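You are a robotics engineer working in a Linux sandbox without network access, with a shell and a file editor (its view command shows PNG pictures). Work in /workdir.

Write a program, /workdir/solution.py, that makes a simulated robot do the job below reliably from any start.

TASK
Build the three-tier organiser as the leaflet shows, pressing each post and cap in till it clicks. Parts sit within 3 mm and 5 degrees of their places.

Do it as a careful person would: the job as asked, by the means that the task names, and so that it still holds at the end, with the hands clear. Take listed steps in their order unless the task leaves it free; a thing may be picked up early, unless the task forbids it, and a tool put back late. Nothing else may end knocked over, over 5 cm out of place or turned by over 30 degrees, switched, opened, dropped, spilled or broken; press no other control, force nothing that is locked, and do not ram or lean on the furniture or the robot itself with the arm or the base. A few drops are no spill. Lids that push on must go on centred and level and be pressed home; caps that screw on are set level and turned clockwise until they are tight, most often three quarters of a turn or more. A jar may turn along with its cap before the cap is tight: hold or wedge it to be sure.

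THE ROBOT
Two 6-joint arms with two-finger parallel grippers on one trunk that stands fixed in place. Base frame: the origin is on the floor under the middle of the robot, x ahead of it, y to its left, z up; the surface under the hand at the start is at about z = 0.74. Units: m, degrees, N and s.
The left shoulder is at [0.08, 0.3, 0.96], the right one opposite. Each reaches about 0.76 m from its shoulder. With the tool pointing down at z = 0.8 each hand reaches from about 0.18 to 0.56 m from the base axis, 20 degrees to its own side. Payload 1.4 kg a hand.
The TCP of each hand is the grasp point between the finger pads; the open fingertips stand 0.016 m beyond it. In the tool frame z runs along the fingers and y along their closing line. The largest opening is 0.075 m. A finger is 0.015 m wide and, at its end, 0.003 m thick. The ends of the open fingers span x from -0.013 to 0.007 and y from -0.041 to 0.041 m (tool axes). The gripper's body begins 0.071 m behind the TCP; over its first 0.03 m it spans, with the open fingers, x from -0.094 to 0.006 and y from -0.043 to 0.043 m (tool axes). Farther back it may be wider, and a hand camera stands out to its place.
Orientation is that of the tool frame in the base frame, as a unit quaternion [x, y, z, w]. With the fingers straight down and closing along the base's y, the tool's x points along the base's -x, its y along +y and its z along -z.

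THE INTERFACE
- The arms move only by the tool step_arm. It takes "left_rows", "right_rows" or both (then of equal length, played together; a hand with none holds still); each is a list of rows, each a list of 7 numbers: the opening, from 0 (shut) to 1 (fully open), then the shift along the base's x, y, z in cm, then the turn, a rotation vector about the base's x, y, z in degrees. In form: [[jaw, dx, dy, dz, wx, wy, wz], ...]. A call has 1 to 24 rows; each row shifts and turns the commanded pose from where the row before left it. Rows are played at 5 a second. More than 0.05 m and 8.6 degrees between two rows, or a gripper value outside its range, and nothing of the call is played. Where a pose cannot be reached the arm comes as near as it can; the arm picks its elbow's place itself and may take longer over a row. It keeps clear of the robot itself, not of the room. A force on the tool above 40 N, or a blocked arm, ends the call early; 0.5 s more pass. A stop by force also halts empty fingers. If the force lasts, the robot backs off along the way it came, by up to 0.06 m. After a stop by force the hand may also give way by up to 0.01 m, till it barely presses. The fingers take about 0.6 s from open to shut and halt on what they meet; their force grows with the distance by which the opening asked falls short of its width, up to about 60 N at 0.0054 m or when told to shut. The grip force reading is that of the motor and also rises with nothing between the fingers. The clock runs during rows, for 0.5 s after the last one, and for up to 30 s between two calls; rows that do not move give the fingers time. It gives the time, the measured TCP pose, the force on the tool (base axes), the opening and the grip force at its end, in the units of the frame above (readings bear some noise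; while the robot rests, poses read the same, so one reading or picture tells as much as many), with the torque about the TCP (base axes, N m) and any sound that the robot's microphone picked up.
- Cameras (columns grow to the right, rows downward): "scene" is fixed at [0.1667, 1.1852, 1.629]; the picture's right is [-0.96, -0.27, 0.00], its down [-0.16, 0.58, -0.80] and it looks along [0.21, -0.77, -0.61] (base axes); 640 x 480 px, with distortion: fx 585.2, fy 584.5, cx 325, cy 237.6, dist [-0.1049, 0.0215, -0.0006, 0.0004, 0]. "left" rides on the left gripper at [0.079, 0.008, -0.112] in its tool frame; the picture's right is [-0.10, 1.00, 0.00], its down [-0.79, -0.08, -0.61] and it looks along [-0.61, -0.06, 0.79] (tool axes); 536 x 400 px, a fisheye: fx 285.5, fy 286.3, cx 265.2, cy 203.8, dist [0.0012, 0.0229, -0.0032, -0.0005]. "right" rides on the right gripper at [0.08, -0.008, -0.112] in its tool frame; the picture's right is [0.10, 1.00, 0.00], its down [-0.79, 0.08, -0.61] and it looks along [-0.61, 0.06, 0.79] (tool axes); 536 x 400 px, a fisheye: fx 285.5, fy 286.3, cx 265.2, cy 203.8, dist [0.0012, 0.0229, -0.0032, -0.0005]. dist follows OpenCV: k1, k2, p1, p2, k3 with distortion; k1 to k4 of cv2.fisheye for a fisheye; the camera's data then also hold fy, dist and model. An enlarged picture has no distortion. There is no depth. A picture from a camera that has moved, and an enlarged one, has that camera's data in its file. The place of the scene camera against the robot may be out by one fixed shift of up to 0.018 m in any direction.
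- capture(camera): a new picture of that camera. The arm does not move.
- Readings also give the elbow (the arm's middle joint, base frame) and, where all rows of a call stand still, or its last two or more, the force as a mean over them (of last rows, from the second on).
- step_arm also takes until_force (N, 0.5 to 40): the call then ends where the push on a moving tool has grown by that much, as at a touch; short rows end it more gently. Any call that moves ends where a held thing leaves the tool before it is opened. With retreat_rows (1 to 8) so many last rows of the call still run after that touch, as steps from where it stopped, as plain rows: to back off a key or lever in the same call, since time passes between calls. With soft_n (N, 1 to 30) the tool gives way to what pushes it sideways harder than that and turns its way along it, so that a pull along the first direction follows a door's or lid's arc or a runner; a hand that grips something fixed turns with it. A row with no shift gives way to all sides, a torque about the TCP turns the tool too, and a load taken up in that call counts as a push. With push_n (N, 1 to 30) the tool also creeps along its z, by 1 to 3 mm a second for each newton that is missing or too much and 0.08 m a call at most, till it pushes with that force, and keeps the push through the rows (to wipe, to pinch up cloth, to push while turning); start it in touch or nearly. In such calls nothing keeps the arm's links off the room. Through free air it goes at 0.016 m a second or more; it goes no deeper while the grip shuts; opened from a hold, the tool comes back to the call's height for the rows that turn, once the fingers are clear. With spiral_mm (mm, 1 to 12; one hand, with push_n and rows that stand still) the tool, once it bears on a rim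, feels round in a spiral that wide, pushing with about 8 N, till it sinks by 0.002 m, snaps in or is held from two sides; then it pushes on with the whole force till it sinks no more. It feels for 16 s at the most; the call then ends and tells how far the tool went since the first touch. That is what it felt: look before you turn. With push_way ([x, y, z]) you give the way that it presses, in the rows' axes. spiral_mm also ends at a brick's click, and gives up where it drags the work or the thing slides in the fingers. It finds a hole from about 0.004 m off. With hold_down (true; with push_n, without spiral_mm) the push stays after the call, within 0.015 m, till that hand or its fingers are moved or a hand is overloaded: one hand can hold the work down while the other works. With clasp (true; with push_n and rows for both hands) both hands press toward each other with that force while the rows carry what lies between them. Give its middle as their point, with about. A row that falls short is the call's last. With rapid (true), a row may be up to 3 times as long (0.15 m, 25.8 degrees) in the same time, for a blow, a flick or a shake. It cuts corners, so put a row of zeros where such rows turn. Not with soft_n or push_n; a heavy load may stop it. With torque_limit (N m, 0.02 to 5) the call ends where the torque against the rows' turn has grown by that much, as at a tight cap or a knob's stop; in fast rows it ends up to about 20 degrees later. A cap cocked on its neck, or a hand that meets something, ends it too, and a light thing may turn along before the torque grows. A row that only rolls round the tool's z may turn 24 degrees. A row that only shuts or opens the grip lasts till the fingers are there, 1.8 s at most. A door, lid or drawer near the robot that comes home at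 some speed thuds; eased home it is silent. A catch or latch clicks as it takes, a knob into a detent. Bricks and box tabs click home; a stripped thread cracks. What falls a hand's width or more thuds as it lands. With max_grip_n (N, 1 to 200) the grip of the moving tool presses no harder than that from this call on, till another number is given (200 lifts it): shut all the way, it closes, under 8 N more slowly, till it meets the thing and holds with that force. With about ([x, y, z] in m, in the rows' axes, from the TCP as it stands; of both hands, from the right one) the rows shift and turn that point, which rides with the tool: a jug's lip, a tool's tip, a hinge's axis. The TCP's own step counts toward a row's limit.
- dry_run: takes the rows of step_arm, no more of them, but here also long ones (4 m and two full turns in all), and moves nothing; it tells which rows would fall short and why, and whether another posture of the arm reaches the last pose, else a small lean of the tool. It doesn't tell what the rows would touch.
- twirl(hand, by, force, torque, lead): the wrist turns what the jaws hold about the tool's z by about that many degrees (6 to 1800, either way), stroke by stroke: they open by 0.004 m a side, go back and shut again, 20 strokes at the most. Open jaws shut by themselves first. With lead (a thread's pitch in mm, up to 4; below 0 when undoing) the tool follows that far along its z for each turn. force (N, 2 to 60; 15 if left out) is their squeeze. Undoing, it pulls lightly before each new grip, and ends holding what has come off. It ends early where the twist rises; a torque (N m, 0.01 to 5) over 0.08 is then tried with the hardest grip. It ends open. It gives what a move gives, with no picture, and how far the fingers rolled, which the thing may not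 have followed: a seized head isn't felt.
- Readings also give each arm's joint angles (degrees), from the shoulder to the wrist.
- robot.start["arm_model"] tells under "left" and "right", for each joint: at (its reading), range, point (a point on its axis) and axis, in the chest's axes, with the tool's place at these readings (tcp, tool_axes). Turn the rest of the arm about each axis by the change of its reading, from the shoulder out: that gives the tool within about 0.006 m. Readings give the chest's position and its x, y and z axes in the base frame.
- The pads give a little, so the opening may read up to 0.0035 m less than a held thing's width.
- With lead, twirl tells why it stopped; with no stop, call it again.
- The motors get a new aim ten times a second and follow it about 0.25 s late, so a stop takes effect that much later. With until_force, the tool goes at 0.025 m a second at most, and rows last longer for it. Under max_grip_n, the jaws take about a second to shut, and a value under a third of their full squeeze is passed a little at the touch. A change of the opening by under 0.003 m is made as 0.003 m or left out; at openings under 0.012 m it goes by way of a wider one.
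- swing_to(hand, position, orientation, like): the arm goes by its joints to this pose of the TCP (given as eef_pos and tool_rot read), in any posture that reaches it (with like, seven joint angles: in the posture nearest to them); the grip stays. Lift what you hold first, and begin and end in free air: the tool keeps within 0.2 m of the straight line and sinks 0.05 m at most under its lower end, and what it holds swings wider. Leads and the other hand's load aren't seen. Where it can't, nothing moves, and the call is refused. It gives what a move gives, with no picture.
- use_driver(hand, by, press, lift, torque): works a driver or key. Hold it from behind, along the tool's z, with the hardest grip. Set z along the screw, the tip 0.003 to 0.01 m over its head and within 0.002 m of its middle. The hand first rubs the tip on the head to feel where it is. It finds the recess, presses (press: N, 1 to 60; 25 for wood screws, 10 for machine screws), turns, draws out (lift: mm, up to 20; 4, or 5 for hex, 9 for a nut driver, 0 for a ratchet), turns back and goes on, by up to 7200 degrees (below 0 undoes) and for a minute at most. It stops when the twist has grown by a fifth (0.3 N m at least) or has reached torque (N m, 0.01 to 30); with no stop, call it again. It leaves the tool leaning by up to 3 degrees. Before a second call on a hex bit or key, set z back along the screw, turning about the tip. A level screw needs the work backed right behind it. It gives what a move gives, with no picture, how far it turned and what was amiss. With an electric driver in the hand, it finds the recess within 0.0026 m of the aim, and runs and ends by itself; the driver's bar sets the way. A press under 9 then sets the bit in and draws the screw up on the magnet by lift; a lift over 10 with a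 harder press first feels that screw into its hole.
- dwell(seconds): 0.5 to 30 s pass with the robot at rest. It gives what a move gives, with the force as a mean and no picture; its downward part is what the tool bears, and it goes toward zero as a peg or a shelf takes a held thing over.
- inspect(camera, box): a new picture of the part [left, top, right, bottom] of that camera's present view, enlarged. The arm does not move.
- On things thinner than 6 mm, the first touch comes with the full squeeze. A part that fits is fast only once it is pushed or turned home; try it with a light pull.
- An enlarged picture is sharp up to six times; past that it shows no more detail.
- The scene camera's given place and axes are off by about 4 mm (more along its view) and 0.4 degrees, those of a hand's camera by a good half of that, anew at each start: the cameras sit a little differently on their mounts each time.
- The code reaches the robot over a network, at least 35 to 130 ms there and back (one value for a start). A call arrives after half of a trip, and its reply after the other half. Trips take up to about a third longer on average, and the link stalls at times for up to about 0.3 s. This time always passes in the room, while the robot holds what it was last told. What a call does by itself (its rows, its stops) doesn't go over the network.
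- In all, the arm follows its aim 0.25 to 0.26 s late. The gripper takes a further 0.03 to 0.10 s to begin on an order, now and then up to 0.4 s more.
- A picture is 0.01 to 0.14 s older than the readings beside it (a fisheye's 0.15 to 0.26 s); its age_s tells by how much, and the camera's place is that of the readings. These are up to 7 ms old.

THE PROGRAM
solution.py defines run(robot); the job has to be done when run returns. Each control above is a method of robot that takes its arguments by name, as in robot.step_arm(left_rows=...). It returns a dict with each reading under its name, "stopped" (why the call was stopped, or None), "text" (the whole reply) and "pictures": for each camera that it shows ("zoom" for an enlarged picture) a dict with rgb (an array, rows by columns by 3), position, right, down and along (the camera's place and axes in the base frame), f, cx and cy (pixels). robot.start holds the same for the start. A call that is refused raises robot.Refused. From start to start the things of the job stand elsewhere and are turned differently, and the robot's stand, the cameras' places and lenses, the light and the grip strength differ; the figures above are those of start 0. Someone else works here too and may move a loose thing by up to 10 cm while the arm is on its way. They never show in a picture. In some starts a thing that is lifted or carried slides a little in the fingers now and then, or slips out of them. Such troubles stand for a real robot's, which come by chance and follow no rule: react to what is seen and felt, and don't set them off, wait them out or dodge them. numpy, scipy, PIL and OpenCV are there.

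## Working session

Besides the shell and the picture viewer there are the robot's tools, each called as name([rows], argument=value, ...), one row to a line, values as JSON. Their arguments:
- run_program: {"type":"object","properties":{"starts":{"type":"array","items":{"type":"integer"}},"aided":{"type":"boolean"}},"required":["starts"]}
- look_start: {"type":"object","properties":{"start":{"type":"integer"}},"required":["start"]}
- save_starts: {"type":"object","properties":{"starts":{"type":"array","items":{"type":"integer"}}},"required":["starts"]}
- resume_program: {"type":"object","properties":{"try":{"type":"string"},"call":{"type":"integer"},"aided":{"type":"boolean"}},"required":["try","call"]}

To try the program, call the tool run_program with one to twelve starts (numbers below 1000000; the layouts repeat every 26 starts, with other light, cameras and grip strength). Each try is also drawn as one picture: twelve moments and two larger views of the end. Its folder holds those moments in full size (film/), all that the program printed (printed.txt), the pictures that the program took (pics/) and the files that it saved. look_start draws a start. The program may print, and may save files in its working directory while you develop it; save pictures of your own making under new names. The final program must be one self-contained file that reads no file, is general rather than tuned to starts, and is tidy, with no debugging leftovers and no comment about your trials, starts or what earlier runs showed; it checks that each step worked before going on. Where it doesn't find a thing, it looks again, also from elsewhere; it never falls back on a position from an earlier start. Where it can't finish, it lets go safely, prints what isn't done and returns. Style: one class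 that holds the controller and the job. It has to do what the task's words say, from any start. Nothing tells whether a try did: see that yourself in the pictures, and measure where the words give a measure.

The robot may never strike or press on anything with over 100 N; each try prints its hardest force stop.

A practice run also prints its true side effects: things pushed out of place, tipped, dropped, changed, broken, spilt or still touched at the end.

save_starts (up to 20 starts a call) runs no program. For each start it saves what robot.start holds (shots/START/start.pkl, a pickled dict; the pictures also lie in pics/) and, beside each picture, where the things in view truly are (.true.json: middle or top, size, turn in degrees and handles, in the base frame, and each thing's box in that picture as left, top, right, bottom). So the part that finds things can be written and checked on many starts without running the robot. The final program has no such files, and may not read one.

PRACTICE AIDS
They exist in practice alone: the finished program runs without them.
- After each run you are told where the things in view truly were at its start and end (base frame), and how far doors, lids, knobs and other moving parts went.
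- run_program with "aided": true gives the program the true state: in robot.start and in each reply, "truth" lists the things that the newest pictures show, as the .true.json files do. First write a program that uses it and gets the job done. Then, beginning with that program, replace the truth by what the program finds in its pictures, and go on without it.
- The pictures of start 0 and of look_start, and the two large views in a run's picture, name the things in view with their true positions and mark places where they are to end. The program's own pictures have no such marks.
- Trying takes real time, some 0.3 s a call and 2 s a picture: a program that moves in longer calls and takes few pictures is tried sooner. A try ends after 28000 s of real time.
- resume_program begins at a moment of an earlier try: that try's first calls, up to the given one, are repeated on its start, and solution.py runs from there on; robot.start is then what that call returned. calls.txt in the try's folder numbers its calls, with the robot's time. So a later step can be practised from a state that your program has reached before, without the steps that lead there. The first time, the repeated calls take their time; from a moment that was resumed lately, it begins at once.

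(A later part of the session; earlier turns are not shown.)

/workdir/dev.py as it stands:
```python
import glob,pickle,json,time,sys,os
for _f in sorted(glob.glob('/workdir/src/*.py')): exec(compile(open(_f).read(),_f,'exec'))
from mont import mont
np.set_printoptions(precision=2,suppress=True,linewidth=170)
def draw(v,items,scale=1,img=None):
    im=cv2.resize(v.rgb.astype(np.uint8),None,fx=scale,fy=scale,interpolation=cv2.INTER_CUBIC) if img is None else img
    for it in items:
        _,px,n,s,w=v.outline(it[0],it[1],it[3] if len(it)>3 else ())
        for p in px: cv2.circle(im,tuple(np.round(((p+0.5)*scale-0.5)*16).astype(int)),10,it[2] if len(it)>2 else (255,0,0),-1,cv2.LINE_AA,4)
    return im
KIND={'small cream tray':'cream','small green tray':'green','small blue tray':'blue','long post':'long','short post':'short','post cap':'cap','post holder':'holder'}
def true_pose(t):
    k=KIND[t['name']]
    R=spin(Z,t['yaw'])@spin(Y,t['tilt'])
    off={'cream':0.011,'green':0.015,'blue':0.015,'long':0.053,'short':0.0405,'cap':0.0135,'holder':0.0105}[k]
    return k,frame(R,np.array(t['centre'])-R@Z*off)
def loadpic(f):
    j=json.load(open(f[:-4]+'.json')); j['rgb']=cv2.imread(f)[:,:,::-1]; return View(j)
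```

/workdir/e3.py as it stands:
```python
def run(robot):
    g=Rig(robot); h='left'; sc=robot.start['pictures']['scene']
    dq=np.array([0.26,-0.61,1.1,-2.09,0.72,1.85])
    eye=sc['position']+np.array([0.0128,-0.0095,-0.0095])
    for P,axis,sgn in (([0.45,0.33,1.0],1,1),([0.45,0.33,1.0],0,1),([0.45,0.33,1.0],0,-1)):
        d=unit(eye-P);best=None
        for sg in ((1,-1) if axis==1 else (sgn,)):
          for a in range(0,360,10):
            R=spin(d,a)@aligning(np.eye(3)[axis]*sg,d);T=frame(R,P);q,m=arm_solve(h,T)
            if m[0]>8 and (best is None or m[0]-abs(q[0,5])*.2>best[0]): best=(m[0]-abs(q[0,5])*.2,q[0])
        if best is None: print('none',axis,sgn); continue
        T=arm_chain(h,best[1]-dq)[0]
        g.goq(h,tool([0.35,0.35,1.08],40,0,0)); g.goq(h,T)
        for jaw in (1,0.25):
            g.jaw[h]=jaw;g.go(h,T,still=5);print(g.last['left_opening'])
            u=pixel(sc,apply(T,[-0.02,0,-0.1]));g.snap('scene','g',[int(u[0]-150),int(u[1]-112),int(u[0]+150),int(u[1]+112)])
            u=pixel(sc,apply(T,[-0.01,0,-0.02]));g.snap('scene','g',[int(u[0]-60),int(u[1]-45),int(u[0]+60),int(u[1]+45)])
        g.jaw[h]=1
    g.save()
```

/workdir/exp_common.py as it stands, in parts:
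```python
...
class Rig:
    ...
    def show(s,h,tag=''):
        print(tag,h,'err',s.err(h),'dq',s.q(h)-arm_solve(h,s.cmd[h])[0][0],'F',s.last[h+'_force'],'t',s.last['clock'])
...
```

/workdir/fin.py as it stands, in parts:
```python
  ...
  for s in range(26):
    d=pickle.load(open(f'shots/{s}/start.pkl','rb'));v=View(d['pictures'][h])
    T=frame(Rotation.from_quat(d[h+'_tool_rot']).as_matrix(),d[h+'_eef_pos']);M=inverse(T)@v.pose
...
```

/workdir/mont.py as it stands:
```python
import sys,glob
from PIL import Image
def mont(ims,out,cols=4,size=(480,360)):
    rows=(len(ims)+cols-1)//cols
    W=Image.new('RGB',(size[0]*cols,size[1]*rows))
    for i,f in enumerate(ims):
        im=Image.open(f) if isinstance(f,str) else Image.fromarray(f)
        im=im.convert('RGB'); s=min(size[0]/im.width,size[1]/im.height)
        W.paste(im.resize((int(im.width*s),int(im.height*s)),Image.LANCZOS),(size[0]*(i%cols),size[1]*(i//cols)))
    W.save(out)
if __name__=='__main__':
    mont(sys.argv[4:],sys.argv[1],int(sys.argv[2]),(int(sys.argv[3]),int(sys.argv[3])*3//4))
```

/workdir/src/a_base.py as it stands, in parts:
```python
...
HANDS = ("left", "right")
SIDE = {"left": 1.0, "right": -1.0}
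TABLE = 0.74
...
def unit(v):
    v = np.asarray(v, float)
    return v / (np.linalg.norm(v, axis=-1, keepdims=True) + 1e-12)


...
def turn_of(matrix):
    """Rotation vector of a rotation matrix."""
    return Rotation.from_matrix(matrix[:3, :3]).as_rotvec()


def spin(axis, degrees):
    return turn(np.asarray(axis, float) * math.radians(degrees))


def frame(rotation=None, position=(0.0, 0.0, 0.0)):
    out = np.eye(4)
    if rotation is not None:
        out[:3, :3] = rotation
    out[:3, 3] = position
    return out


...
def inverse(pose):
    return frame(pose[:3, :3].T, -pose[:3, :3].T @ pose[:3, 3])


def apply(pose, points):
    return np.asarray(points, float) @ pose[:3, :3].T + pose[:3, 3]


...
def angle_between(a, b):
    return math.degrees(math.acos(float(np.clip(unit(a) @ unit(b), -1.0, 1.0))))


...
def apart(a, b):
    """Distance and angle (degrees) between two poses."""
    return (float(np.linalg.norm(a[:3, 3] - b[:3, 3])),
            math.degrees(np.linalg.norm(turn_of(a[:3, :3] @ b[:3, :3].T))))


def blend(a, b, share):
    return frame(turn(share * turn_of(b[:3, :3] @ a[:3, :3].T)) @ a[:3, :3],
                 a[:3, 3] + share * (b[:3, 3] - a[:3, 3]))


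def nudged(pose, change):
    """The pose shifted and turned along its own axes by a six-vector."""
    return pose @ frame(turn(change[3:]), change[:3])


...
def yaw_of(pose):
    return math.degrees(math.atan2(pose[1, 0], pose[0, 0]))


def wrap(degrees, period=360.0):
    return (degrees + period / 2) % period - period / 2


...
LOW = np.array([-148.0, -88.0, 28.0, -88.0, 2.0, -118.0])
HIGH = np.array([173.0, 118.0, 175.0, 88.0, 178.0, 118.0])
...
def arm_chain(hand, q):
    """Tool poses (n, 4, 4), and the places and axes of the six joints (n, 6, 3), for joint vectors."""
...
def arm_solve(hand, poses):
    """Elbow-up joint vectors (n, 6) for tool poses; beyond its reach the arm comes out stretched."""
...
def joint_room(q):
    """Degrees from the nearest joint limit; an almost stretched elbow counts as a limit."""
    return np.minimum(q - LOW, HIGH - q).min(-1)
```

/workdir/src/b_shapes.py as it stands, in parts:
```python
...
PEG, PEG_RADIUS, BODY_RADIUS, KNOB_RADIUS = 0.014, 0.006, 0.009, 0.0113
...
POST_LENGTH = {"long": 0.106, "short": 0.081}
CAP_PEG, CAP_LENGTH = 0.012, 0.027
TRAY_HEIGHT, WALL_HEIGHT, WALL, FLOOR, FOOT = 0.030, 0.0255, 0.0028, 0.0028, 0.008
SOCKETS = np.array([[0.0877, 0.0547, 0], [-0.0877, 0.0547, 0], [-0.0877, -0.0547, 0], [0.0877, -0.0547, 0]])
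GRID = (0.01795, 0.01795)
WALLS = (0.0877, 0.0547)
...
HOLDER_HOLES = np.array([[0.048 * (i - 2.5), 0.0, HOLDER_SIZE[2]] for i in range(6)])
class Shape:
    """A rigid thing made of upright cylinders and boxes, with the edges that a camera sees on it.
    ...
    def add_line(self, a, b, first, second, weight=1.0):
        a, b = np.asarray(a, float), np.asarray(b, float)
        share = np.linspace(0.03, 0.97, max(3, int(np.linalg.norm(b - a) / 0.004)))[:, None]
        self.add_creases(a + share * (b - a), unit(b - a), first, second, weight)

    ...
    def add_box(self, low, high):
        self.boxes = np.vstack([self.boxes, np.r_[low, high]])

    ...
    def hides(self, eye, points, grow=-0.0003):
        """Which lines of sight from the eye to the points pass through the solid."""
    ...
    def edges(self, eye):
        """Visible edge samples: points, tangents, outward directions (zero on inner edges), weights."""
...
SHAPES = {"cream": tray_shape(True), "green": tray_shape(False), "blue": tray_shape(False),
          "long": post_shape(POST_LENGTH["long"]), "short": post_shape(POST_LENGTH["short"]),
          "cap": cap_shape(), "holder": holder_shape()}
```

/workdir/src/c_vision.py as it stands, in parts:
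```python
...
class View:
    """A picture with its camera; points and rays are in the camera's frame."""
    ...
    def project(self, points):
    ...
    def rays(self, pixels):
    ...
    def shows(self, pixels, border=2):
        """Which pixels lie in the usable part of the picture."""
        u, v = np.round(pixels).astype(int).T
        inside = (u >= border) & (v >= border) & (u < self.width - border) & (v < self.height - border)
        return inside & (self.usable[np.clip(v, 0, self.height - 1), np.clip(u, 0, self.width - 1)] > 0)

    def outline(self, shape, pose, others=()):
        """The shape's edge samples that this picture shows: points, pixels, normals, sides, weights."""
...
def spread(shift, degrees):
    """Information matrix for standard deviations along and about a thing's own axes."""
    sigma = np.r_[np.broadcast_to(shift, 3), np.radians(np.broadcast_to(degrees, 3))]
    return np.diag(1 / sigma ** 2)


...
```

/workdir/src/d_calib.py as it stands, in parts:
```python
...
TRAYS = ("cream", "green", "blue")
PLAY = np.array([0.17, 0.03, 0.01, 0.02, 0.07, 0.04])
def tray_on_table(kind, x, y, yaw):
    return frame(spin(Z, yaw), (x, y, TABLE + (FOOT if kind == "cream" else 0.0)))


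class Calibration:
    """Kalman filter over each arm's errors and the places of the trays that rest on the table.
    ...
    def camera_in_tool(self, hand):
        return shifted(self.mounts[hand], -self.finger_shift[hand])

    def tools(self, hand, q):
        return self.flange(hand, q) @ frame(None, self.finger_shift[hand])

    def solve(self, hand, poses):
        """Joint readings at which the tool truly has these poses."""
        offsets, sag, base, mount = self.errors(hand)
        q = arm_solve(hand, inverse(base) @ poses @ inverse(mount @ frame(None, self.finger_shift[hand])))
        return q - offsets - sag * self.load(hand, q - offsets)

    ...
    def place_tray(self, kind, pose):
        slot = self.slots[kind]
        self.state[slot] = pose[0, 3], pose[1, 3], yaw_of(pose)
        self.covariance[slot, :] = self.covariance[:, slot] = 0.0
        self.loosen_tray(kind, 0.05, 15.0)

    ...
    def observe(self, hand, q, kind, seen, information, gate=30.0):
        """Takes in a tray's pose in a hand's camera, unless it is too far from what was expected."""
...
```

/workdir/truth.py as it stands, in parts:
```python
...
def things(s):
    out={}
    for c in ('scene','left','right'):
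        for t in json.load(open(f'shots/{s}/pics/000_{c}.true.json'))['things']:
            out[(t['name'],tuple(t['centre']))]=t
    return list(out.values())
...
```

View /workdir/pics/m.png

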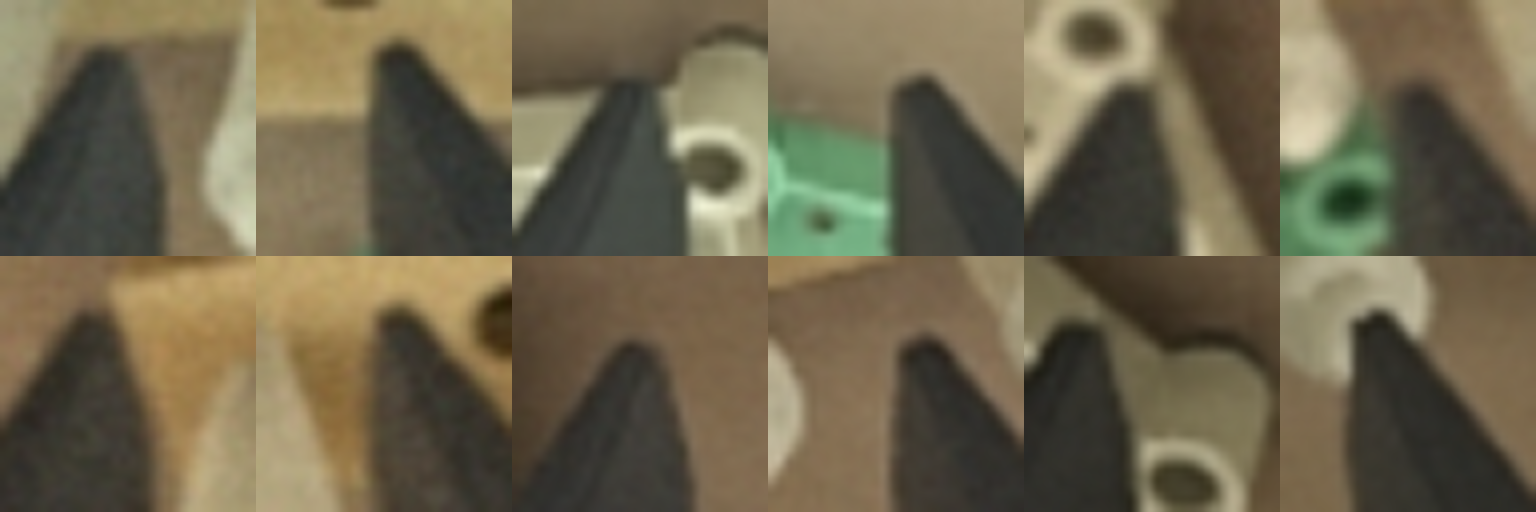

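```bash
cd /workdir
cat >> src/b_shapes.py <<'E'


# ---------------------------------------------------------------- shape of the gripper, in the tool frame

FULL_OPENING, FINGERTIP = 0.075, 0.016


def finger_section(z):
    """A finger's far x, and how far its inner and outer face stand out from the opening, at tool z."""
    return (np.interp(z, [-0.058, -0.048, -0.033, FINGERTIP], [-0.097, -0.070, -0.048, -0.005]),
            np.interp(z, [-0.07, FINGERTIP], [0.003, 0.0]),
            np.interp(z, [-0.06, -0.012, FINGERTIP], [0.027, 0.0085, 0.003]))


def gripper_shape(opening):
    shape = Shape()
    shape.add_box([-0.094, -0.045, -0.092], [0.007, 0.045, -0.068])
    shape.add_box([-0.073, -0.029, -0.2], [-0.015, 0.029, -0.092])
    levels = [FINGERTIP, 0.012, 0.007, 0.001, -0.006, -0.013, -0.02, -0.027, -0.034, -0.042, -0.05, -0.058, -0.076]
    for side in (-1, 1):
        for front, back in zip(levels, levels[1:]):
            far, _, outer = finger_section(back)
            ys = sorted(side * (opening / 2 + np.array([finger_section(front)[1], outer])))
            shape.add_box([far, ys[0], back], [0.007, ys[1], front])

        def corner(x, z, face):
            return x, side * (opening / 2 + finger_section(z)[face]), z

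        inward, slant = -side * Y, unit([-0.75, 0, 0.66])
        for _ in range(3):
            shape.add_line(corner(0.0065, 0.0155, 1), corner(0.0065, 0.0155, 2), X, Z, 2.0)
        shape.add_line(corner(0.005, FINGERTIP, 1), corner(-0.004, FINGERTIP, 1), inward, Z, 2.0)
        shape.add_line(corner(-0.006, 0.0149, 1), corner(-0.045, -0.0296, 1), inward, slant)
        for front, back in ((0.014, -0.012), (-0.012, -0.045)):
            shape.add_line(corner(0.006, front, 2), corner(0.006, back, 2), X, -inward)
    return shape


def gripper_balls(hand, opening):
    """Balls (x, y, z, radius) that fill the gripper, the wrist and the hand's camera."""
    balls = [(x, y, -0.08, 0.013) for x in np.linspace(-0.083, -0.004, 5) for y in np.linspace(-0.034, 0.034, 4)]
    balls += [(x, 0.004 * SIDE[hand], -0.122, 0.009) for x in np.linspace(-0.005, 0.07, 7)]
    balls += [(-0.044, 0, -0.108, 0.033), (-0.044, 0, -0.138, 0.033), (-0.082, 0, -0.101, 0.015),
              (-0.05, 0, -0.18, 0.052), (0.087, 0.008 * SIDE[hand], -0.12, 0.018)]
    for z in (0.0145, 0.01, 0.005, -0.001, -0.008, -0.016, -0.025, -0.035, -0.047, -0.061):
        far, inner, outer = finger_section(z)
        r = (outer - inner) / 2
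        for x in np.linspace(far + r, 0.007 - r, int((0.007 - far - 2 * r) / max(0.007, 1.4 * r)) + 2):
            balls += [(x, side * (opening / 2 + inner + r), z, r) for side in (-1, 1)]
    return np.array(balls)


def part_balls(kind):
    """Balls (x, y, z, radius) that fill a part."""
    if kind == "cap":
        return np.array([(0, 0, 0.006, 0.006), (0, 0, 0.017, 0.012)])
    if kind in POST_LENGTH:
        length = POST_LENGTH[kind]
        return np.array([(0, 0, 0.006, 0.006), (0, 0, length - 0.006, 0.006)]
                        + [(0, 0, z, 0.0105) for z in np.linspace(0.022, length - 0.017, 7)])
    heights = (0.003, 0.011, 0.02) if kind == "cream" else (0.011, 0.02)
    balls = [(x, y, z, KNOB_RADIUS) for x, y, _ in SOCKETS for z in heights]
    for x in np.linspace(-WALLS[0], WALLS[0], 13):
        for y in np.linspace(-WALLS[1], WALLS[1], 8):
            rim = abs(x) == WALLS[0] or abs(y) == WALLS[1]
            balls += [(x, y, z, 0.003) for z in ((0.003, WALL_HEIGHT - 0.003) if rim else (0.003,))]
    return np.array(balls)
E
cat > src/e_world.py <<'E'


# ---------------------------------------------------------------- things on the table

LENGTH = {"cap": CAP_LENGTH, **POST_LENGTH}
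FOOTPRINT = {"holder": (0.28, 0.056), "cap": (0.023, 0.023), "long": (0.106, 0.019), "short": (0.081, 0.019),
             **{kind: (0.185, 0.119) for kind in TRAYS}}


class Thing:
    """A rigid thing and its place in the base frame."""

    def __init__(self, kind, pose):
        self.kind, self.pose, self.shape = kind, pose, SHAPES[kind]
        self.setbacks = 0

    @property
    def middle(self):
        return apply(self.pose, LENGTH.get(self.kind, TRAY_HEIGHT) / 2 * Z)

    @property
    def attitude(self):
        up = self.pose[2, 2]
        return "upright" if up > 0.8 else "inverted" if up < -0.8 else "lying"


def resting_pose(kind, attitude, x, y, yaw, floor=TABLE):
    """A part at rest with its middle over (x, y); a lying one points its top towards yaw."""
    if kind in TRAYS:
        return tray_on_table(kind, x, y, yaw)
    if kind == "holder" or attitude == "upright":
        return frame(spin(Z, yaw), (x, y, floor))
    if attitude == "inverted":
        return frame(spin(Z, yaw) @ spin(Y, 180), (x, y, floor + LENGTH[kind]))
    slope, height = {"cap": (0.0, KNOB_RADIUS), "short": (2.2, 0.010), "long": (1.5, 0.010)}[kind]
    rotation = spin(Z, yaw) @ spin(Y, 90 - slope)
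    return frame(rotation, np.array([x, y, floor + height]) - rotation @ Z * LENGTH[kind] / 2)


def resting_prior(pose, shift, yaw, height=0.002, tilt=0.7):
    """Information about a resting thing's pose: freer across the table than up from it."""
    axes = np.kron(np.eye(2), pose[:3, :3])
    return axes.T @ spread([shift, shift, height], [tilt, tilt, yaw]) @ axes


def silhouette(view, shape, pose, grow=0.0):
    """The pixels that a shape covers, for its pose in the camera's frame."""
    mask = np.zeros((view.height, view.width), np.uint8)
    angles = np.linspace(0, 2 * math.pi, 16, endpoint=False)
    ring = np.column_stack([np.cos(angles), np.sin(angles), 0 * angles])
    hulls = [np.vstack([[x, y, z0 - grow] + (r0 + grow) * ring, [x, y, z1 + grow] + (r1 + grow) * ring])
             for x, y, z0, r0, z1, r1 in shape.flanks]
    for box in shape.boxes:
        axes = [np.linspace(a - grow, b + grow, 2 + int((b - a) / 0.03)) for a, b in zip(box[:3], box[3:])]
        hulls.append(np.stack(np.meshgrid(*axes), -1).reshape(-1, 3))
    for hull in hulls:
        points = apply(pose, hull)
        points = points[points[:, 2] > 0.01]
        if len(points) > 2:
            pixels = np.clip(view.project(points), -3000, 3000)
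            cv2.fillConvexPoly(mask, cv2.convexHull(np.round(pixels * 8).astype(np.int32)), 1, shift=3)
    return mask > 0


def colour_maps(view, table):
    """How much each pixel looks like each kind of thing (0 to 1), judged against the table's pixels."""
    tone = cv2.GaussianBlur(np.log(view.rgb + 8.0), (0, 0), 0.8)
    tone -= np.median(tone[table], axis=0)
    green, blue, light = tone[..., 1] - tone[..., 0], tone[..., 2] - tone[..., 1], tone[..., 1]

    def ramp(value, low, high):
        return np.clip((value - low) / (high - low), 0, 1)

    pale = ramp(green, 0.34, 0.26) * ramp(light, -0.4, -0.2)
    maps = {"green": ramp(green, 0.22, 0.36) * ramp(blue, 0.2, 0.1),
            "blue": ramp(green, 0.22, 0.36) * ramp(blue, 0.18, 0.3),
            "holder": ramp(blue, -0.04, -0.12) * ramp(green, 0.09, 0.05) * ramp(light, -0.2, 0.1),
            "white": ramp(blue, 0.1, 0.16) * ramp(green, 0.04, 0.09) * pale,
            "cream": ramp(green / 0.1 + light / 0.45, 0.7, 1.4) * ramp(blue, -0.17, -0.1) * pale}
    maps["bare"] = ramp(np.abs(green), 0.07, 0.04) * ramp(np.abs(blue), 0.1, 0.06) * (1 - maps["cream"])
    return maps


class Chart:
    """A map of the table seen from above; rows run along x."""

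    CELL = 0.003
    CORNER = np.array([0.12, -0.84])
    SIZE = (290, 540)

    @classmethod
    def points(cls, height):
        x, y = np.meshgrid(*(c + cls.CELL * np.arange(n) for c, n in zip(cls.CORNER, cls.SIZE)), indexing="ij")
        return np.stack([x, y, np.full(cls.SIZE, height)], -1)

    @classmethod
    def cells(cls, points):
        index = np.round((points[..., :2] - cls.CORNER) / cls.CELL).astype(int)
        return np.clip(index[..., 0], 0, cls.SIZE[0] - 1), np.clip(index[..., 1], 0, cls.SIZE[1] - 1)

    def __init__(self, view, camera, height):
        points = apply(inverse(camera), self.points(height).reshape(-1, 3))
        pixels = view.project(points)
        steep = np.linalg.norm(points, axis=1) < 2.6 * (camera[2, 3] - height)
        self.seen = (view.shows(pixels, 4) & (points[:, 2] > 0.02) & steep).reshape(self.SIZE)
        self.pixels = pixels.reshape(*self.SIZE, 2).astype(np.float32)

    def draw(self, image):
        return cv2.remap(np.float32(image), self.pixels, None, cv2.INTER_LINEAR) * self.seen

    def matches(self, layer, kind, least, most=2):
        """Places (score, x, y, yaw) where the layer holds a patch of the thing's footprint and little around it."""
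        length, width = FOOTPRINT[kind]
        rim = 0.009 if kind in LENGTH else 0.021
        half = int((math.hypot(length, width) / 2 + rim) / self.CELL) + 2
        x, y = np.mgrid[-half:half + 1, -half:half + 1] * self.CELL
        signed = np.float32(2 * layer - self.seen)
        best, heading = np.full(self.SIZE, -1.0, np.float32), np.zeros(self.SIZE)
        for yaw in (0,) if kind == "cap" else range(0, 180, 10 if kind in TRAYS else 6):
            c, s = math.cos(math.radians(yaw)), math.sin(math.radians(yaw))
            out = (np.hypot(x, y) - width / 2 if kind == "cap" else
                   np.maximum(np.abs(c * x + s * y) - length / 2, np.abs(c * y - s * x) - width / 2))
            inside, around = out < 0, (out > 0.005) & (out < 0.005 + rim)
            score = cv2.filter2D(signed, -1, np.float32(inside / inside.sum() - around / around.sum()) / 2,
                                 borderType=cv2.BORDER_CONSTANT)
            heading[score > best] = yaw
            best = np.maximum(best, score)
        found = []
        while len(found) < most and best.max() > least:
            i, j = np.unravel_index(best.argmax(), self.SIZE)
            found.append((float(best[i, j]), *(self.CORNER + self.CELL * np.array([i, j])), heading[i, j]))
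            reach = 0.5 * max(width, 0.5 * length) + 0.008
            cv2.circle(best, (int(j), int(i)), int(reach / self.CELL), -1.0, -1)
        return found


def fit_tray(views, kind, start, prior, reach, others=(), shape=None):
    """Fits a tray, and tries the neighbouring rows of holes in case it has locked on the wrong one."""
    tint = None if shape else TINTS[kind]
    shape = shape or SHAPES[kind]
    best = Fit(views, shape, start, prior, reach, tint, others)
    for _ in range(2 if reach > 0.005 else 0):
        if best.score > 0.6:
            break
        tries = [Fit(views, shape, nudged(best.pose, np.array([i * GRID[0], j * GRID[1], 0, 0, 0, 0])), prior,
                     0.005, tint, others, start) for i in (-1, 0, 1) for j in (-1, 0, 1) if i or j]
        best = max([best] + tries, key=lambda fit: fit.score)
    return best
E
cat > src/f_control.py <<'E'


# ---------------------------------------------------------------- the controller and the job

DEAD_BAND = np.array([0.25, 0.8, 0.55, 0.6, 0.6, 0.45])


class Trouble(Exception):
    """A step did not work."""


class Organiser:
    """Drives both arms and builds the organiser."""

    def __init__(self, robot):
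        self.robot = robot
        self.reading = dict(robot.start)
        self.command = {hand: self.read_pose(hand) for hand in HANDS}
        self.opening = {hand: self.reading[hand + "_opening"] for hand in HANDS}
        self.lead = {hand: np.array([-DEAD_BAND, DEAD_BAND]) for hand in HANDS}
        self.play = {hand: np.zeros(6) for hand in HANDS}
        self.calibration = Calibration({hand: inverse(self.command[hand]) @ View(self.picture(hand)).pose
                                        for hand in HANDS})
        self.things, self.held = [], {hand: None for hand in HANDS}
        self.base, self.built = None, []
        self.white, self.bare = np.zeros(Chart.SIZE), np.zeros(Chart.SIZE)
        self.clutter = np.zeros(Chart.SIZE)
        self.ground = []
        self.clicks = 0
        self.random = np.random.default_rng(0)

    # ------------------------------------------------------------ readings

    def read_pose(self, hand):
        return frame(Rotation.from_quat(self.reading[hand + "_tool_rot"]).as_matrix(),
                     self.reading[hand + "_eef_pos"])

    def read_joints(self, hand):
        """The motors' angles, refined by the more finely given tool position."""
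        pose = arm_chain(hand, np.delete(self.reading[hand + "_joint angles"], 2))[0][0]
        return arm_solve(hand, frame(pose[:3, :3], self.reading[hand + "_eef_pos"]))[0]

    def joints(self, hand):
        """The links' angles, which trail the motors' by the gears' play."""
        return self.read_joints(hand) - self.play[hand]

    def lag(self, hand):
        """How far each joint's command is ahead of its motor."""
        return arm_solve(hand, self.command[hand])[0] - self.read_joints(hand)

    def tool(self, hand):
        return self.calibration.tools(hand, self.joints(hand))[0]

    def camera(self, hand):
        return self.calibration.camera(hand, self.joints(hand))

    # ------------------------------------------------------------ motion

    def send(self, hand, rows, **options):
        """Plays rows; a call that is cut short leaves the command where the arm is."""
        for first in range(0, len(rows), 24):
            before = self.read_joints(hand)
            reply = self.robot.step_arm(**{hand + "_rows": rows[first:first + 24]}, **options)
            self.reading.update(reply)
            self.clicks += "click" in reply["text"]
            self.play[hand] = np.clip(self.play[hand] + self.read_joints(hand) - before, -PLAY, PLAY)
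            if reply["stopped"]:
                self.command[hand] = self.read_pose(hand)
                raise Trouble(f"the {hand} arm stopped: {reply['stopped']}")

    def drive(self, hand, path, rest=0, **options):
        """Commands a list of joint vectors, one row each."""
        jaw = float(np.clip(self.opening[hand] / FULL_OPENING, 0, 1))
        rows, here = [], self.command[hand]
        for pose in arm_chain(hand, np.clip(path, LOW - [0, 0, 10, 0, 0, 0], HIGH))[0]:
            distance, angle = apart(here, pose)
            count = int(max(distance / 0.048, angle / 8.4)) + 1
            step = np.r_[(pose[:3, 3] - here[:3, 3]) * 100, np.degrees(turn_of(pose[:3, :3] @ here[:3, :3].T))]
            rows += [[jaw, *(step / count).tolist()]] * count
            here = pose
        self.command[hand] = here
        self.send(hand, rows + [[jaw, 0, 0, 0, 0, 0, 0]] * rest, **options)

    def follow(self, hand, path, free=True, rest=0):
        """Takes the links through joint vectors, with each command leading by the joint's friction."""
        start, lead = self.joints(hand), self.lag(hand) + self.play[hand]
        here, way, commands = start, np.zeros(6), []
        for q in np.reshape(path, (-1, 6)):
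            moving = np.abs(q - here) > 0.04
            way = np.where(moving, np.sign(q - here), way)
            lead = np.where(way > 0, np.maximum(self.lead[hand][1] + PLAY, lead),
                            np.where(way < 0, np.minimum(self.lead[hand][0] - PLAY, lead), lead))
            commands.append(q + lead)
            here = np.where(moving, q, here)
        self.drive(hand, commands, rest)
        if free:
            lag, moved = self.lag(hand), (self.joints(hand) - start) * way > 0.12
            for row, side in ((0, -1), (1, 1)):
                fresh = side * np.clip(side * lag, 0.1 * DEAD_BAND, 2.2 * DEAD_BAND)
                self.lead[hand][row] += np.where(moved & (way == side), 0.6 * (fresh - self.lead[hand][row]), 0)

    def glide(self, hand, goal, step=0.012, free=True, rest=0):
        """Moves the tool in a straight line."""
        start = self.tool(hand)
        distance, angle = apart(start, goal)
        count = int(max(distance / step, angle / 4.0)) + 1
        shares = np.arange(1, count + 1) / count
        shares = np.r_[shares[:-1], 1 - 0.3 / count, 1.0] if count > 1 else shares
        path = self.calibration.solve(hand, np.array([blend(start, goal, share) for share in shares]))
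        if joint_room(path).min() < -6:
            raise Trouble(f"the {hand} arm cannot follow that line")
        self.follow(hand, path, free, rest)

    def settle(self, hand, goal, point=None, across=0.0006, along=0.0015, tries=6):
        """Corrects the tool until a point that rides with it is at its goal."""
        point = np.zeros(3) if point is None else point
        for _ in range(tries):
            tool = self.tool(hand)
            miss = apply(tool, point) - apply(goal, point)
            if np.linalg.norm(miss[:2]) < across and abs(miss[2]) < along and apart(tool, goal)[1] < 0.8:
                break
            self.glide(hand, goal)
        return apply(self.tool(hand), point) - apply(goal, point)

    def set_opening(self, hand, opening, **options):
        self.opening[hand] = opening
        self.send(hand, [[opening / FULL_OPENING, 0, 0, 0, 0, 0, 0]] + [[opening / FULL_OPENING] + [0] * 6] * 2,
                  **options)
        return self.reading[hand + "_opening"]
E
cat > src/g_see.py <<'E'

    # ------------------------------------------------------------ seeing

    def picture(self, name):
        return self.reading["pictures"][name]

    def capture(self, hand):
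        self.reading["pictures"] = self.robot.capture(camera=hand)["pictures"]
        view = View(self.picture(hand))
        rows, columns = np.mgrid[:view.height, :view.width]
        view.usable[np.hypot(columns - view.centre[0], rows - view.centre[1]) > 1.08 * view.focal[0]] = 0
        self.lens[hand] = view
        return view

    def zoom(self, hand, points, margin=0.008):
        """An enlarged picture of points in the base frame; None if the camera cannot see there."""
        lens = self.lens[hand]
        points = apply(inverse(self.camera(hand)), np.reshape(points, (-1, 3)))
        pixels = lens.project(points)
        pad = lens.focal[0] * margin / np.linalg.norm(points, axis=1).min()
        size = np.array([lens.width, lens.height])
        low, high = np.clip(pixels.min(0) - pad, 0, size), np.clip(pixels.max(0) + pad, 0, size)
        if (high - low).min() < 8:
            return None
        grow = np.maximum(70 - (high - low), 0) / 2
        box = np.r_[np.maximum(low - grow, 0), np.minimum(high + grow, size)]
        self.reading["pictures"] = self.robot.inspect(camera=hand, box=[int(v) for v in box])["pictures"]
        return View(self.picture("zoom"))

    def in_the_way(self, hand, *apart_from):
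        """Shapes that can hide something, with their poses in the hand's camera."""
        into = inverse(self.camera(hand))
        in_camera = inverse(self.calibration.camera_in_tool(hand))
        others = [(gripper_shape(self.reading[hand + "_opening"]), in_camera)]
        if self.held[hand] and self.held[hand] not in apart_from:
            others.append((self.held[hand].shape, in_camera @ self.held[hand].pose))
        return others + [(thing.shape, into @ thing.pose) for thing in self.things if thing not in apart_from]

    def find_fingers(self, hand):
        """Measures where the camera sits against the fingers."""
        opening = self.reading[hand + "_opening"]
        view = self.zoom(hand, apply(self.tool(hand), [[0.007, side * (opening / 2 + 0.02), z]
                                                       for side in (-1, 1) for z in (FINGERTIP, -0.035)]))
        shape, mount = gripper_shape(opening), self.calibration.mounts[hand]
        shape.boxes = shape.boxes[:0]
        fit = Fit([view], shape, inverse(mount), spread(0.003, 0.2), 0.008, -np.ones(3))
        if fit.score > 0.5:
            self.calibration.finger_shift[hand] = (mount @ fit.pose)[:3, 3]
        return fit.score > 0.5

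    def colours(self, hand, view):
        """Colour maps of a picture; the gripper and what it holds are marked as unusable."""
        for shape, pose in self.in_the_way(hand, *self.things):
            view.usable[silhouette(view, shape, pose, 0.003)] = 0
        chart = Chart(view, self.camera(hand), TABLE)
        points = Chart.points(TABLE)
        likely = chart.seen & (np.abs(points[..., 0] - 0.5) < 0.2) & (np.abs(points[..., 1]) < 0.6)
        if likely.sum() < 50:
            return None
        table = np.zeros(view.usable.shape, bool)
        table[tuple(np.round(chart.pixels[likely]).astype(int).T[::-1])] = True
        red = np.log((view.rgb[..., 0] + 8) / (view.rgb[..., 1] + 8))
        warm = np.percentile(red[table], 75)
        return colour_maps(view, table & (np.abs(red - warm) < 0.05))

    def thing(self, kind):
        return next((thing for thing in self.things if thing.kind == kind), None)

    def add(self, thing):
        self.things.append(thing)
        half = np.array(FOOTPRINT[thing.kind]) / 2 if thing.kind not in LENGTH else np.zeros(2)
        self.ground += [(thing.middle + thing.pose[:3, :2] @ (half * [i, j]))[:2] for i in (-1, 1) for j in (-1, 1)]
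        return thing

    def shown_share(self, hand, view, thing):
        """How much of a thing's edges the picture can show."""
        pose = inverse(self.camera(hand)) @ thing.pose
        shown = view.outline(thing.shape, pose, self.in_the_way(hand, thing))[4].sum()
        return shown / thing.shape.edges(inverse(pose)[:3, 3])[3].sum()

    def sight_tray(self, hand, views, tray, reach):
        """Fits a tray that rests on the table, and lets the calibration learn from it."""
        start = inverse(self.camera(hand)) @ tray.pose
        tilt = 0.6 if self.sightings[hand] > 3 else 3.0
        fit = fit_tray(views, tray.kind, start, resting_prior(tray.pose, 0.015, 6, 0.004 * tilt, tilt), reach,
                       self.in_the_way(hand, tray), tray.shape if tray is self.base and self.built else None)
        if fit.score < 0.48 or fit.count < 90:
            return None
        found = self.camera(hand) @ fit.pose
        if angle_between(found[:3, 2], Z) > 3 * tilt + 1:
            return None
        if not self.calibration.observe(hand, self.joints(hand), tray.kind, fit.pose, fit.information):
            self.calibration.place_tray(tray.kind, found)
            if not self.calibration.observe(hand, self.joints(hand), tray.kind, fit.pose, fit.information):
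                return None
        self.sightings[hand] += 1
        tray.pose = self.camera(hand) @ fit.pose
        return fit

    def look_for_trays(self, hand, view, maps):
        for kind in TRAYS:
            if any(part == kind for part, _ in self.built) or any(t and t.kind == kind for t in self.held.values()):
                continue
            known = self.thing(kind)
            if known:
                known.pose = self.calibration.tray(kind)
                if self.shown_share(hand, view, known) < 0.4 or self.sight_tray(hand, [view], known, 0.01):
                    continue
            chart = Chart(view, self.camera(hand), TABLE + 0.015)
            for _, x, y, yaw in chart.matches(chart.draw(maps[kind]), kind, 0.3):
                tray = known or Thing(kind, None)
                before, tray.pose = tray.pose, tray_on_table(kind, x, y, yaw)
                if known:
                    tray.pose = tray_on_table(kind, x, y, yaw_of(before) + wrap(yaw - yaw_of(before), 180))
                if self.sight_tray(hand, [view], tray, 0.014):
                    if not known:
                        self.add(tray)
                    break
                tray.pose = before

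    def look_for_holders(self, hand, view, maps):
        camera = self.camera(hand)
        chart = Chart(view, camera, TABLE + 0.018)
        for _, x, y, yaw in chart.matches(chart.draw(maps["holder"]), "holder", 0.4):
            known = next((t for t in self.things if t.kind == "holder" and np.linalg.norm(t.middle[:2] - [x, y]) < 0.13),
                         None)
            holder = Thing("holder", resting_pose("holder", "upright", x, y, yaw))
            if self.shown_share(hand, view, holder) < 0.5:
                continue
            fits = [Fit([view], holder.shape, inverse(camera) @ nudged(holder.pose, np.eye(6)[0] * slide),
                        resting_prior(holder.pose, 0.02, 6, 0.003), 0.012, TINTS["holder"],
                        self.in_the_way(hand, known)) for slide in (0, -0.02, 0.02)]
            fit = max(fits, key=lambda f: f.score)
            if fit.score > 0.45 and fit.count > 45:
                holder.pose = camera @ fit.pose
                if known:
                    known.pose = holder.pose
                else:
                    self.add(holder)

    def coverage(self, hand, view, layer, thing):
        """Mean of a colour map over what the picture shows of a thing, and the share that it shows."""
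        into = inverse(self.camera(hand))
        mask = silhouette(view, thing.shape, into @ thing.pose)
        rows, columns = np.nonzero(mask)
        middle = view.project(apply(into, thing.middle))
        if len(rows) < 12 or not view.shows(middle, 8)[0]:
            return 0.0, 0.0
        pick = self.random.choice(len(rows), min(len(rows), 200), replace=False)
        rows, columns = rows[pick], columns[pick]
        points = view.rays(np.column_stack([columns, rows])) * (np.linalg.norm(apply(into, thing.middle)) - 0.012)
        shown = view.usable[rows, columns] > 0
        for shape, pose in self.in_the_way(hand, thing):
            shown &= ~shape.hides(inverse(pose)[:3, 3], apply(inverse(pose), points), 0.002)
        return (float(layer[rows[shown], columns[shown]].mean()) if shown.any() else 0.0), float(shown.mean())

    def look_for_standing_posts(self, hand, view, maps):
        camera = self.camera(hand)
        for holder in [t for t in self.things if t.kind == "holder"]:
            for hole in sorted(apply(holder.pose, HOLDER_HOLES), key=lambda p: np.linalg.norm(p - camera[:3, 3])):
                if any(t.kind in POST_LENGTH and np.linalg.norm(t.pose[:2, 3] - hole[:2]) < 0.02 for t in self.things):
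                    continue
                post = Thing("long", frame(None, hole - PEG * Z))
                cream, share = self.coverage(hand, view, maps["cream"], post)
                if cream > 0.6 and share > 0.6:
                    fit = Fit([view], post.shape, inverse(camera) @ post.pose, spread([0.003, 0.003, 0.002], 1.5),
                              0.005, TINTS["cream"], self.in_the_way(hand))
                    if fit.score > 0.45:
                        self.add(Thing("long", camera @ fit.pose))

    def identify(self, hand, view, guesses, reach=0.007):
        """The small part, among guessed ones, that fits an enlarged picture best."""
        camera, others = self.camera(hand), self.in_the_way(hand)
        maps = self.colours(hand, view)
        best, best_score = None, 0.0
        for guess in guesses if maps else ():
            fit = Fit([view], guess.shape, inverse(camera) @ guess.pose, resting_prior(guess.pose, 0.008, 12),
                      reach, TINTS["cream"], others)
            guess.pose = camera @ fit.pose
            cream, share = self.coverage(hand, view, maps["cream"], guess)
            score = fit.score if cream > 0.6 and share > 0.6 and fit.count > 20 else 0.0
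            if score > best_score:
                best, best_score = guess, score
        return best if best_score > 0.5 else None

    def look_for_loose_parts(self, hand, view, maps):
        camera = self.camera(hand)
        cream = maps["cream"].copy()
        for thing in self.things:
            if thing.kind in LENGTH or thing.kind == "cream":
                cream[silhouette(view, thing.shape, inverse(camera) @ thing.pose, 0.004)] = 0
        chart = Chart(view, camera, TABLE + 0.012)
        layer = chart.draw(cream)
        for kind in ("short", "cap"):
            for _, x, y, yaw in chart.matches(layer, kind, 0.55, 6):
                if layer[Chart.cells(np.array([x, y]))] < 0.3 or math.hypot(*(camera[:2, 3] - [x, y])) > 0.36:
                    continue
                if kind == "cap":
                    options = [("cap", "upright", 0), ("cap", "inverted", 0)]
                    options += [("cap", "lying", heading) for heading in range(0, 360, 45)]
                else:
                    options = [(post, "lying", yaw + flip) for post in POST_LENGTH for flip in (0, 180)]
                guesses = [Thing(k, resting_pose(k, attitude, x, y, heading)) for k, attitude, heading in options]
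                close = self.zoom(hand, apply(guesses[0].pose, [0 * Z, LENGTH[guesses[0].kind] * Z]), 0.028)
                part = close and self.identify(hand, close, guesses)
                if part and all(np.linalg.norm(t.middle - part.middle) > 0.015 for t in self.things):
                    self.add(part)
                    layer *= 1 - chart.draw(silhouette(view, part.shape, inverse(camera) @ part.pose, 0.005))

    def look(self, hand):
        """Updates the picture of the table from where the hand is."""
        view = self.capture(hand)
        maps = self.colours(hand, view)
        if not maps:
            return
        self.look_for_trays(hand, view, maps)
        if self.sightings[hand] < 2:
            return
        for thing in [t for t in self.things if t is not self.base]:
            bare, share = self.coverage(hand, view, maps["bare"], thing)
            if bare > 0.75 and share > 0.7:
                self.things.remove(thing)
        self.look_for_holders(hand, view, maps)
        self.look_for_standing_posts(hand, view, maps)
        self.look_for_loose_parts(hand, view, maps)
        chart = Chart(view, self.camera(hand), TABLE)
        self.white += chart.draw(maps["white"])
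        self.bare += chart.draw(np.maximum(maps["bare"], maps["cream"] * (1 - maps["white"])))
        blocked = np.uint8((self.white > 0.5 + 2 * self.bare) & (Chart.points(TABLE)[..., 0] > 0.58))
        blocked = cv2.morphologyEx(cv2.morphologyEx(blocked, cv2.MORPH_OPEN, np.ones((3, 3))),
                                   cv2.MORPH_CLOSE, np.ones((15, 15)))
        self.clutter = Chart.CELL * (cv2.distanceTransform(1 - blocked, cv2.DIST_L2, 3)
                                     - cv2.distanceTransform(blocked, cv2.DIST_L2, 3))
E
python3 - <<'E'
s=open('/workdir/src/f_control.py').read()
s=s.replace('''        self.calibration = Calibration({hand: inverse(self.command[hand]) @ View(self.picture(hand)).pose
                                        for hand in HANDS})
''','''        self.lens = {hand: View(self.picture(hand)) for hand in HANDS}
        self.calibration = Calibration({hand: inverse(self.command[hand]) @ self.lens[hand].pose for hand in HANDS})
        self.sightings = {hand: 0 for hand in HANDS}
''').replace("self.clutter = np.zeros(Chart.SIZE)","self.clutter = np.ones(Chart.SIZE)")
open('/workdir/src/f_control.py','w').write(s)
s=open('/workdir/dev.py').read()
s=s.replace("for _f in sorted(glob.glob('/workdir/src/*.py')): exec(compile(open(_f).read(),_f,'exec'))","_src=''.join(open(_f).read() for _f in sorted(glob.glob('/workdir/src/*.py')))\nopen('/workdir/_all.py','w').write(_src);exec(compile(_src,'/workdir/_all.py','exec'))")
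open('/workdir/dev.py','w').write(s)
E
cat > sv.py <<'E'
exec(open('dev.py').read())
h='right'
for q in ([-30,5,100,65,90,-20],[-25,25,70,60,90,40],[0,0,100,55,90,0],[10,35,50,65,90,-75],[45,10,90,60,90,10],[50,10,90,80,80,70],[25,30,55,65,90,60],[-45,0,100,78,90,-60]):
    T=arm_chain(h,q)[0][0];c=apply(T,[0.08,0,-0.112]);d=T[:3,:3]@unit([-0.3,0,1]);print(q,T[:3,3],c,c+d*(TABLE-c[2])/d[2])
v=loadpic('start0/pics/000_scene.png')
for z in (0.88,0.9):
    r=v.rays([[440,333],[581,359],[477,128]])@v.pose[:3,:3].T;print(v.pose[:3,3]+r*((z-v.pose[2,3])/r[:,2])[:,None])
E
python3 sv.py
```

```text
[-30, 5, 100, 65, 90, -20] [ 0.31 -0.46  0.97] [ 0.21 -0.44  1.07] [ 0.37 -0.49  0.74]
[-25, 25, 70, 60, 90, 40] [ 0.48 -0.47  1.01] [ 0.41 -0.38  1.08] [ 0.62 -0.56  0.74]
[0, 0, 100, 55, 90, 0] [ 0.39 -0.3   1.  ] [ 0.27 -0.3   1.07] [ 0.57 -0.3   0.74]
[10, 35, 50, 65, 90, -75] [ 0.58 -0.25  1.04] [ 0.52 -0.34  1.13] [ 0.76 -0.16  0.74]
[45, 10, 90, 60, 90, 10] [ 0.31 -0.04  1.  ] [ 0.22 -0.11  1.07] [0.41 0.05 0.74]
[50, 10, 90, 80, 80, 70] [ 0.2  -0.02  1.01] [ 0.14 -0.01  1.13] [ 0.2  -0.    0.74]
[25, 30, 55, 65, 90, 60] [ 0.49 -0.06  1.05] [ 0.38 -0.03  1.13] [ 0.71 -0.02  0.74]
[-45, 0, 100, 78, 90, -60] [ 0.22 -0.51  1.  ] [ 0.14 -0.53  1.11] [ 0.25 -0.51  0.74]
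[[ 0.16  0.45  0.88]
 [-0.08  0.45  0.88]
 [ 0.15 -0.37  0.88]]
[[ 0.16  0.47  0.9 ]
 [-0.07  0.47  0.9 ]
 [ 0.15 -0.33  0.9 ]]
```

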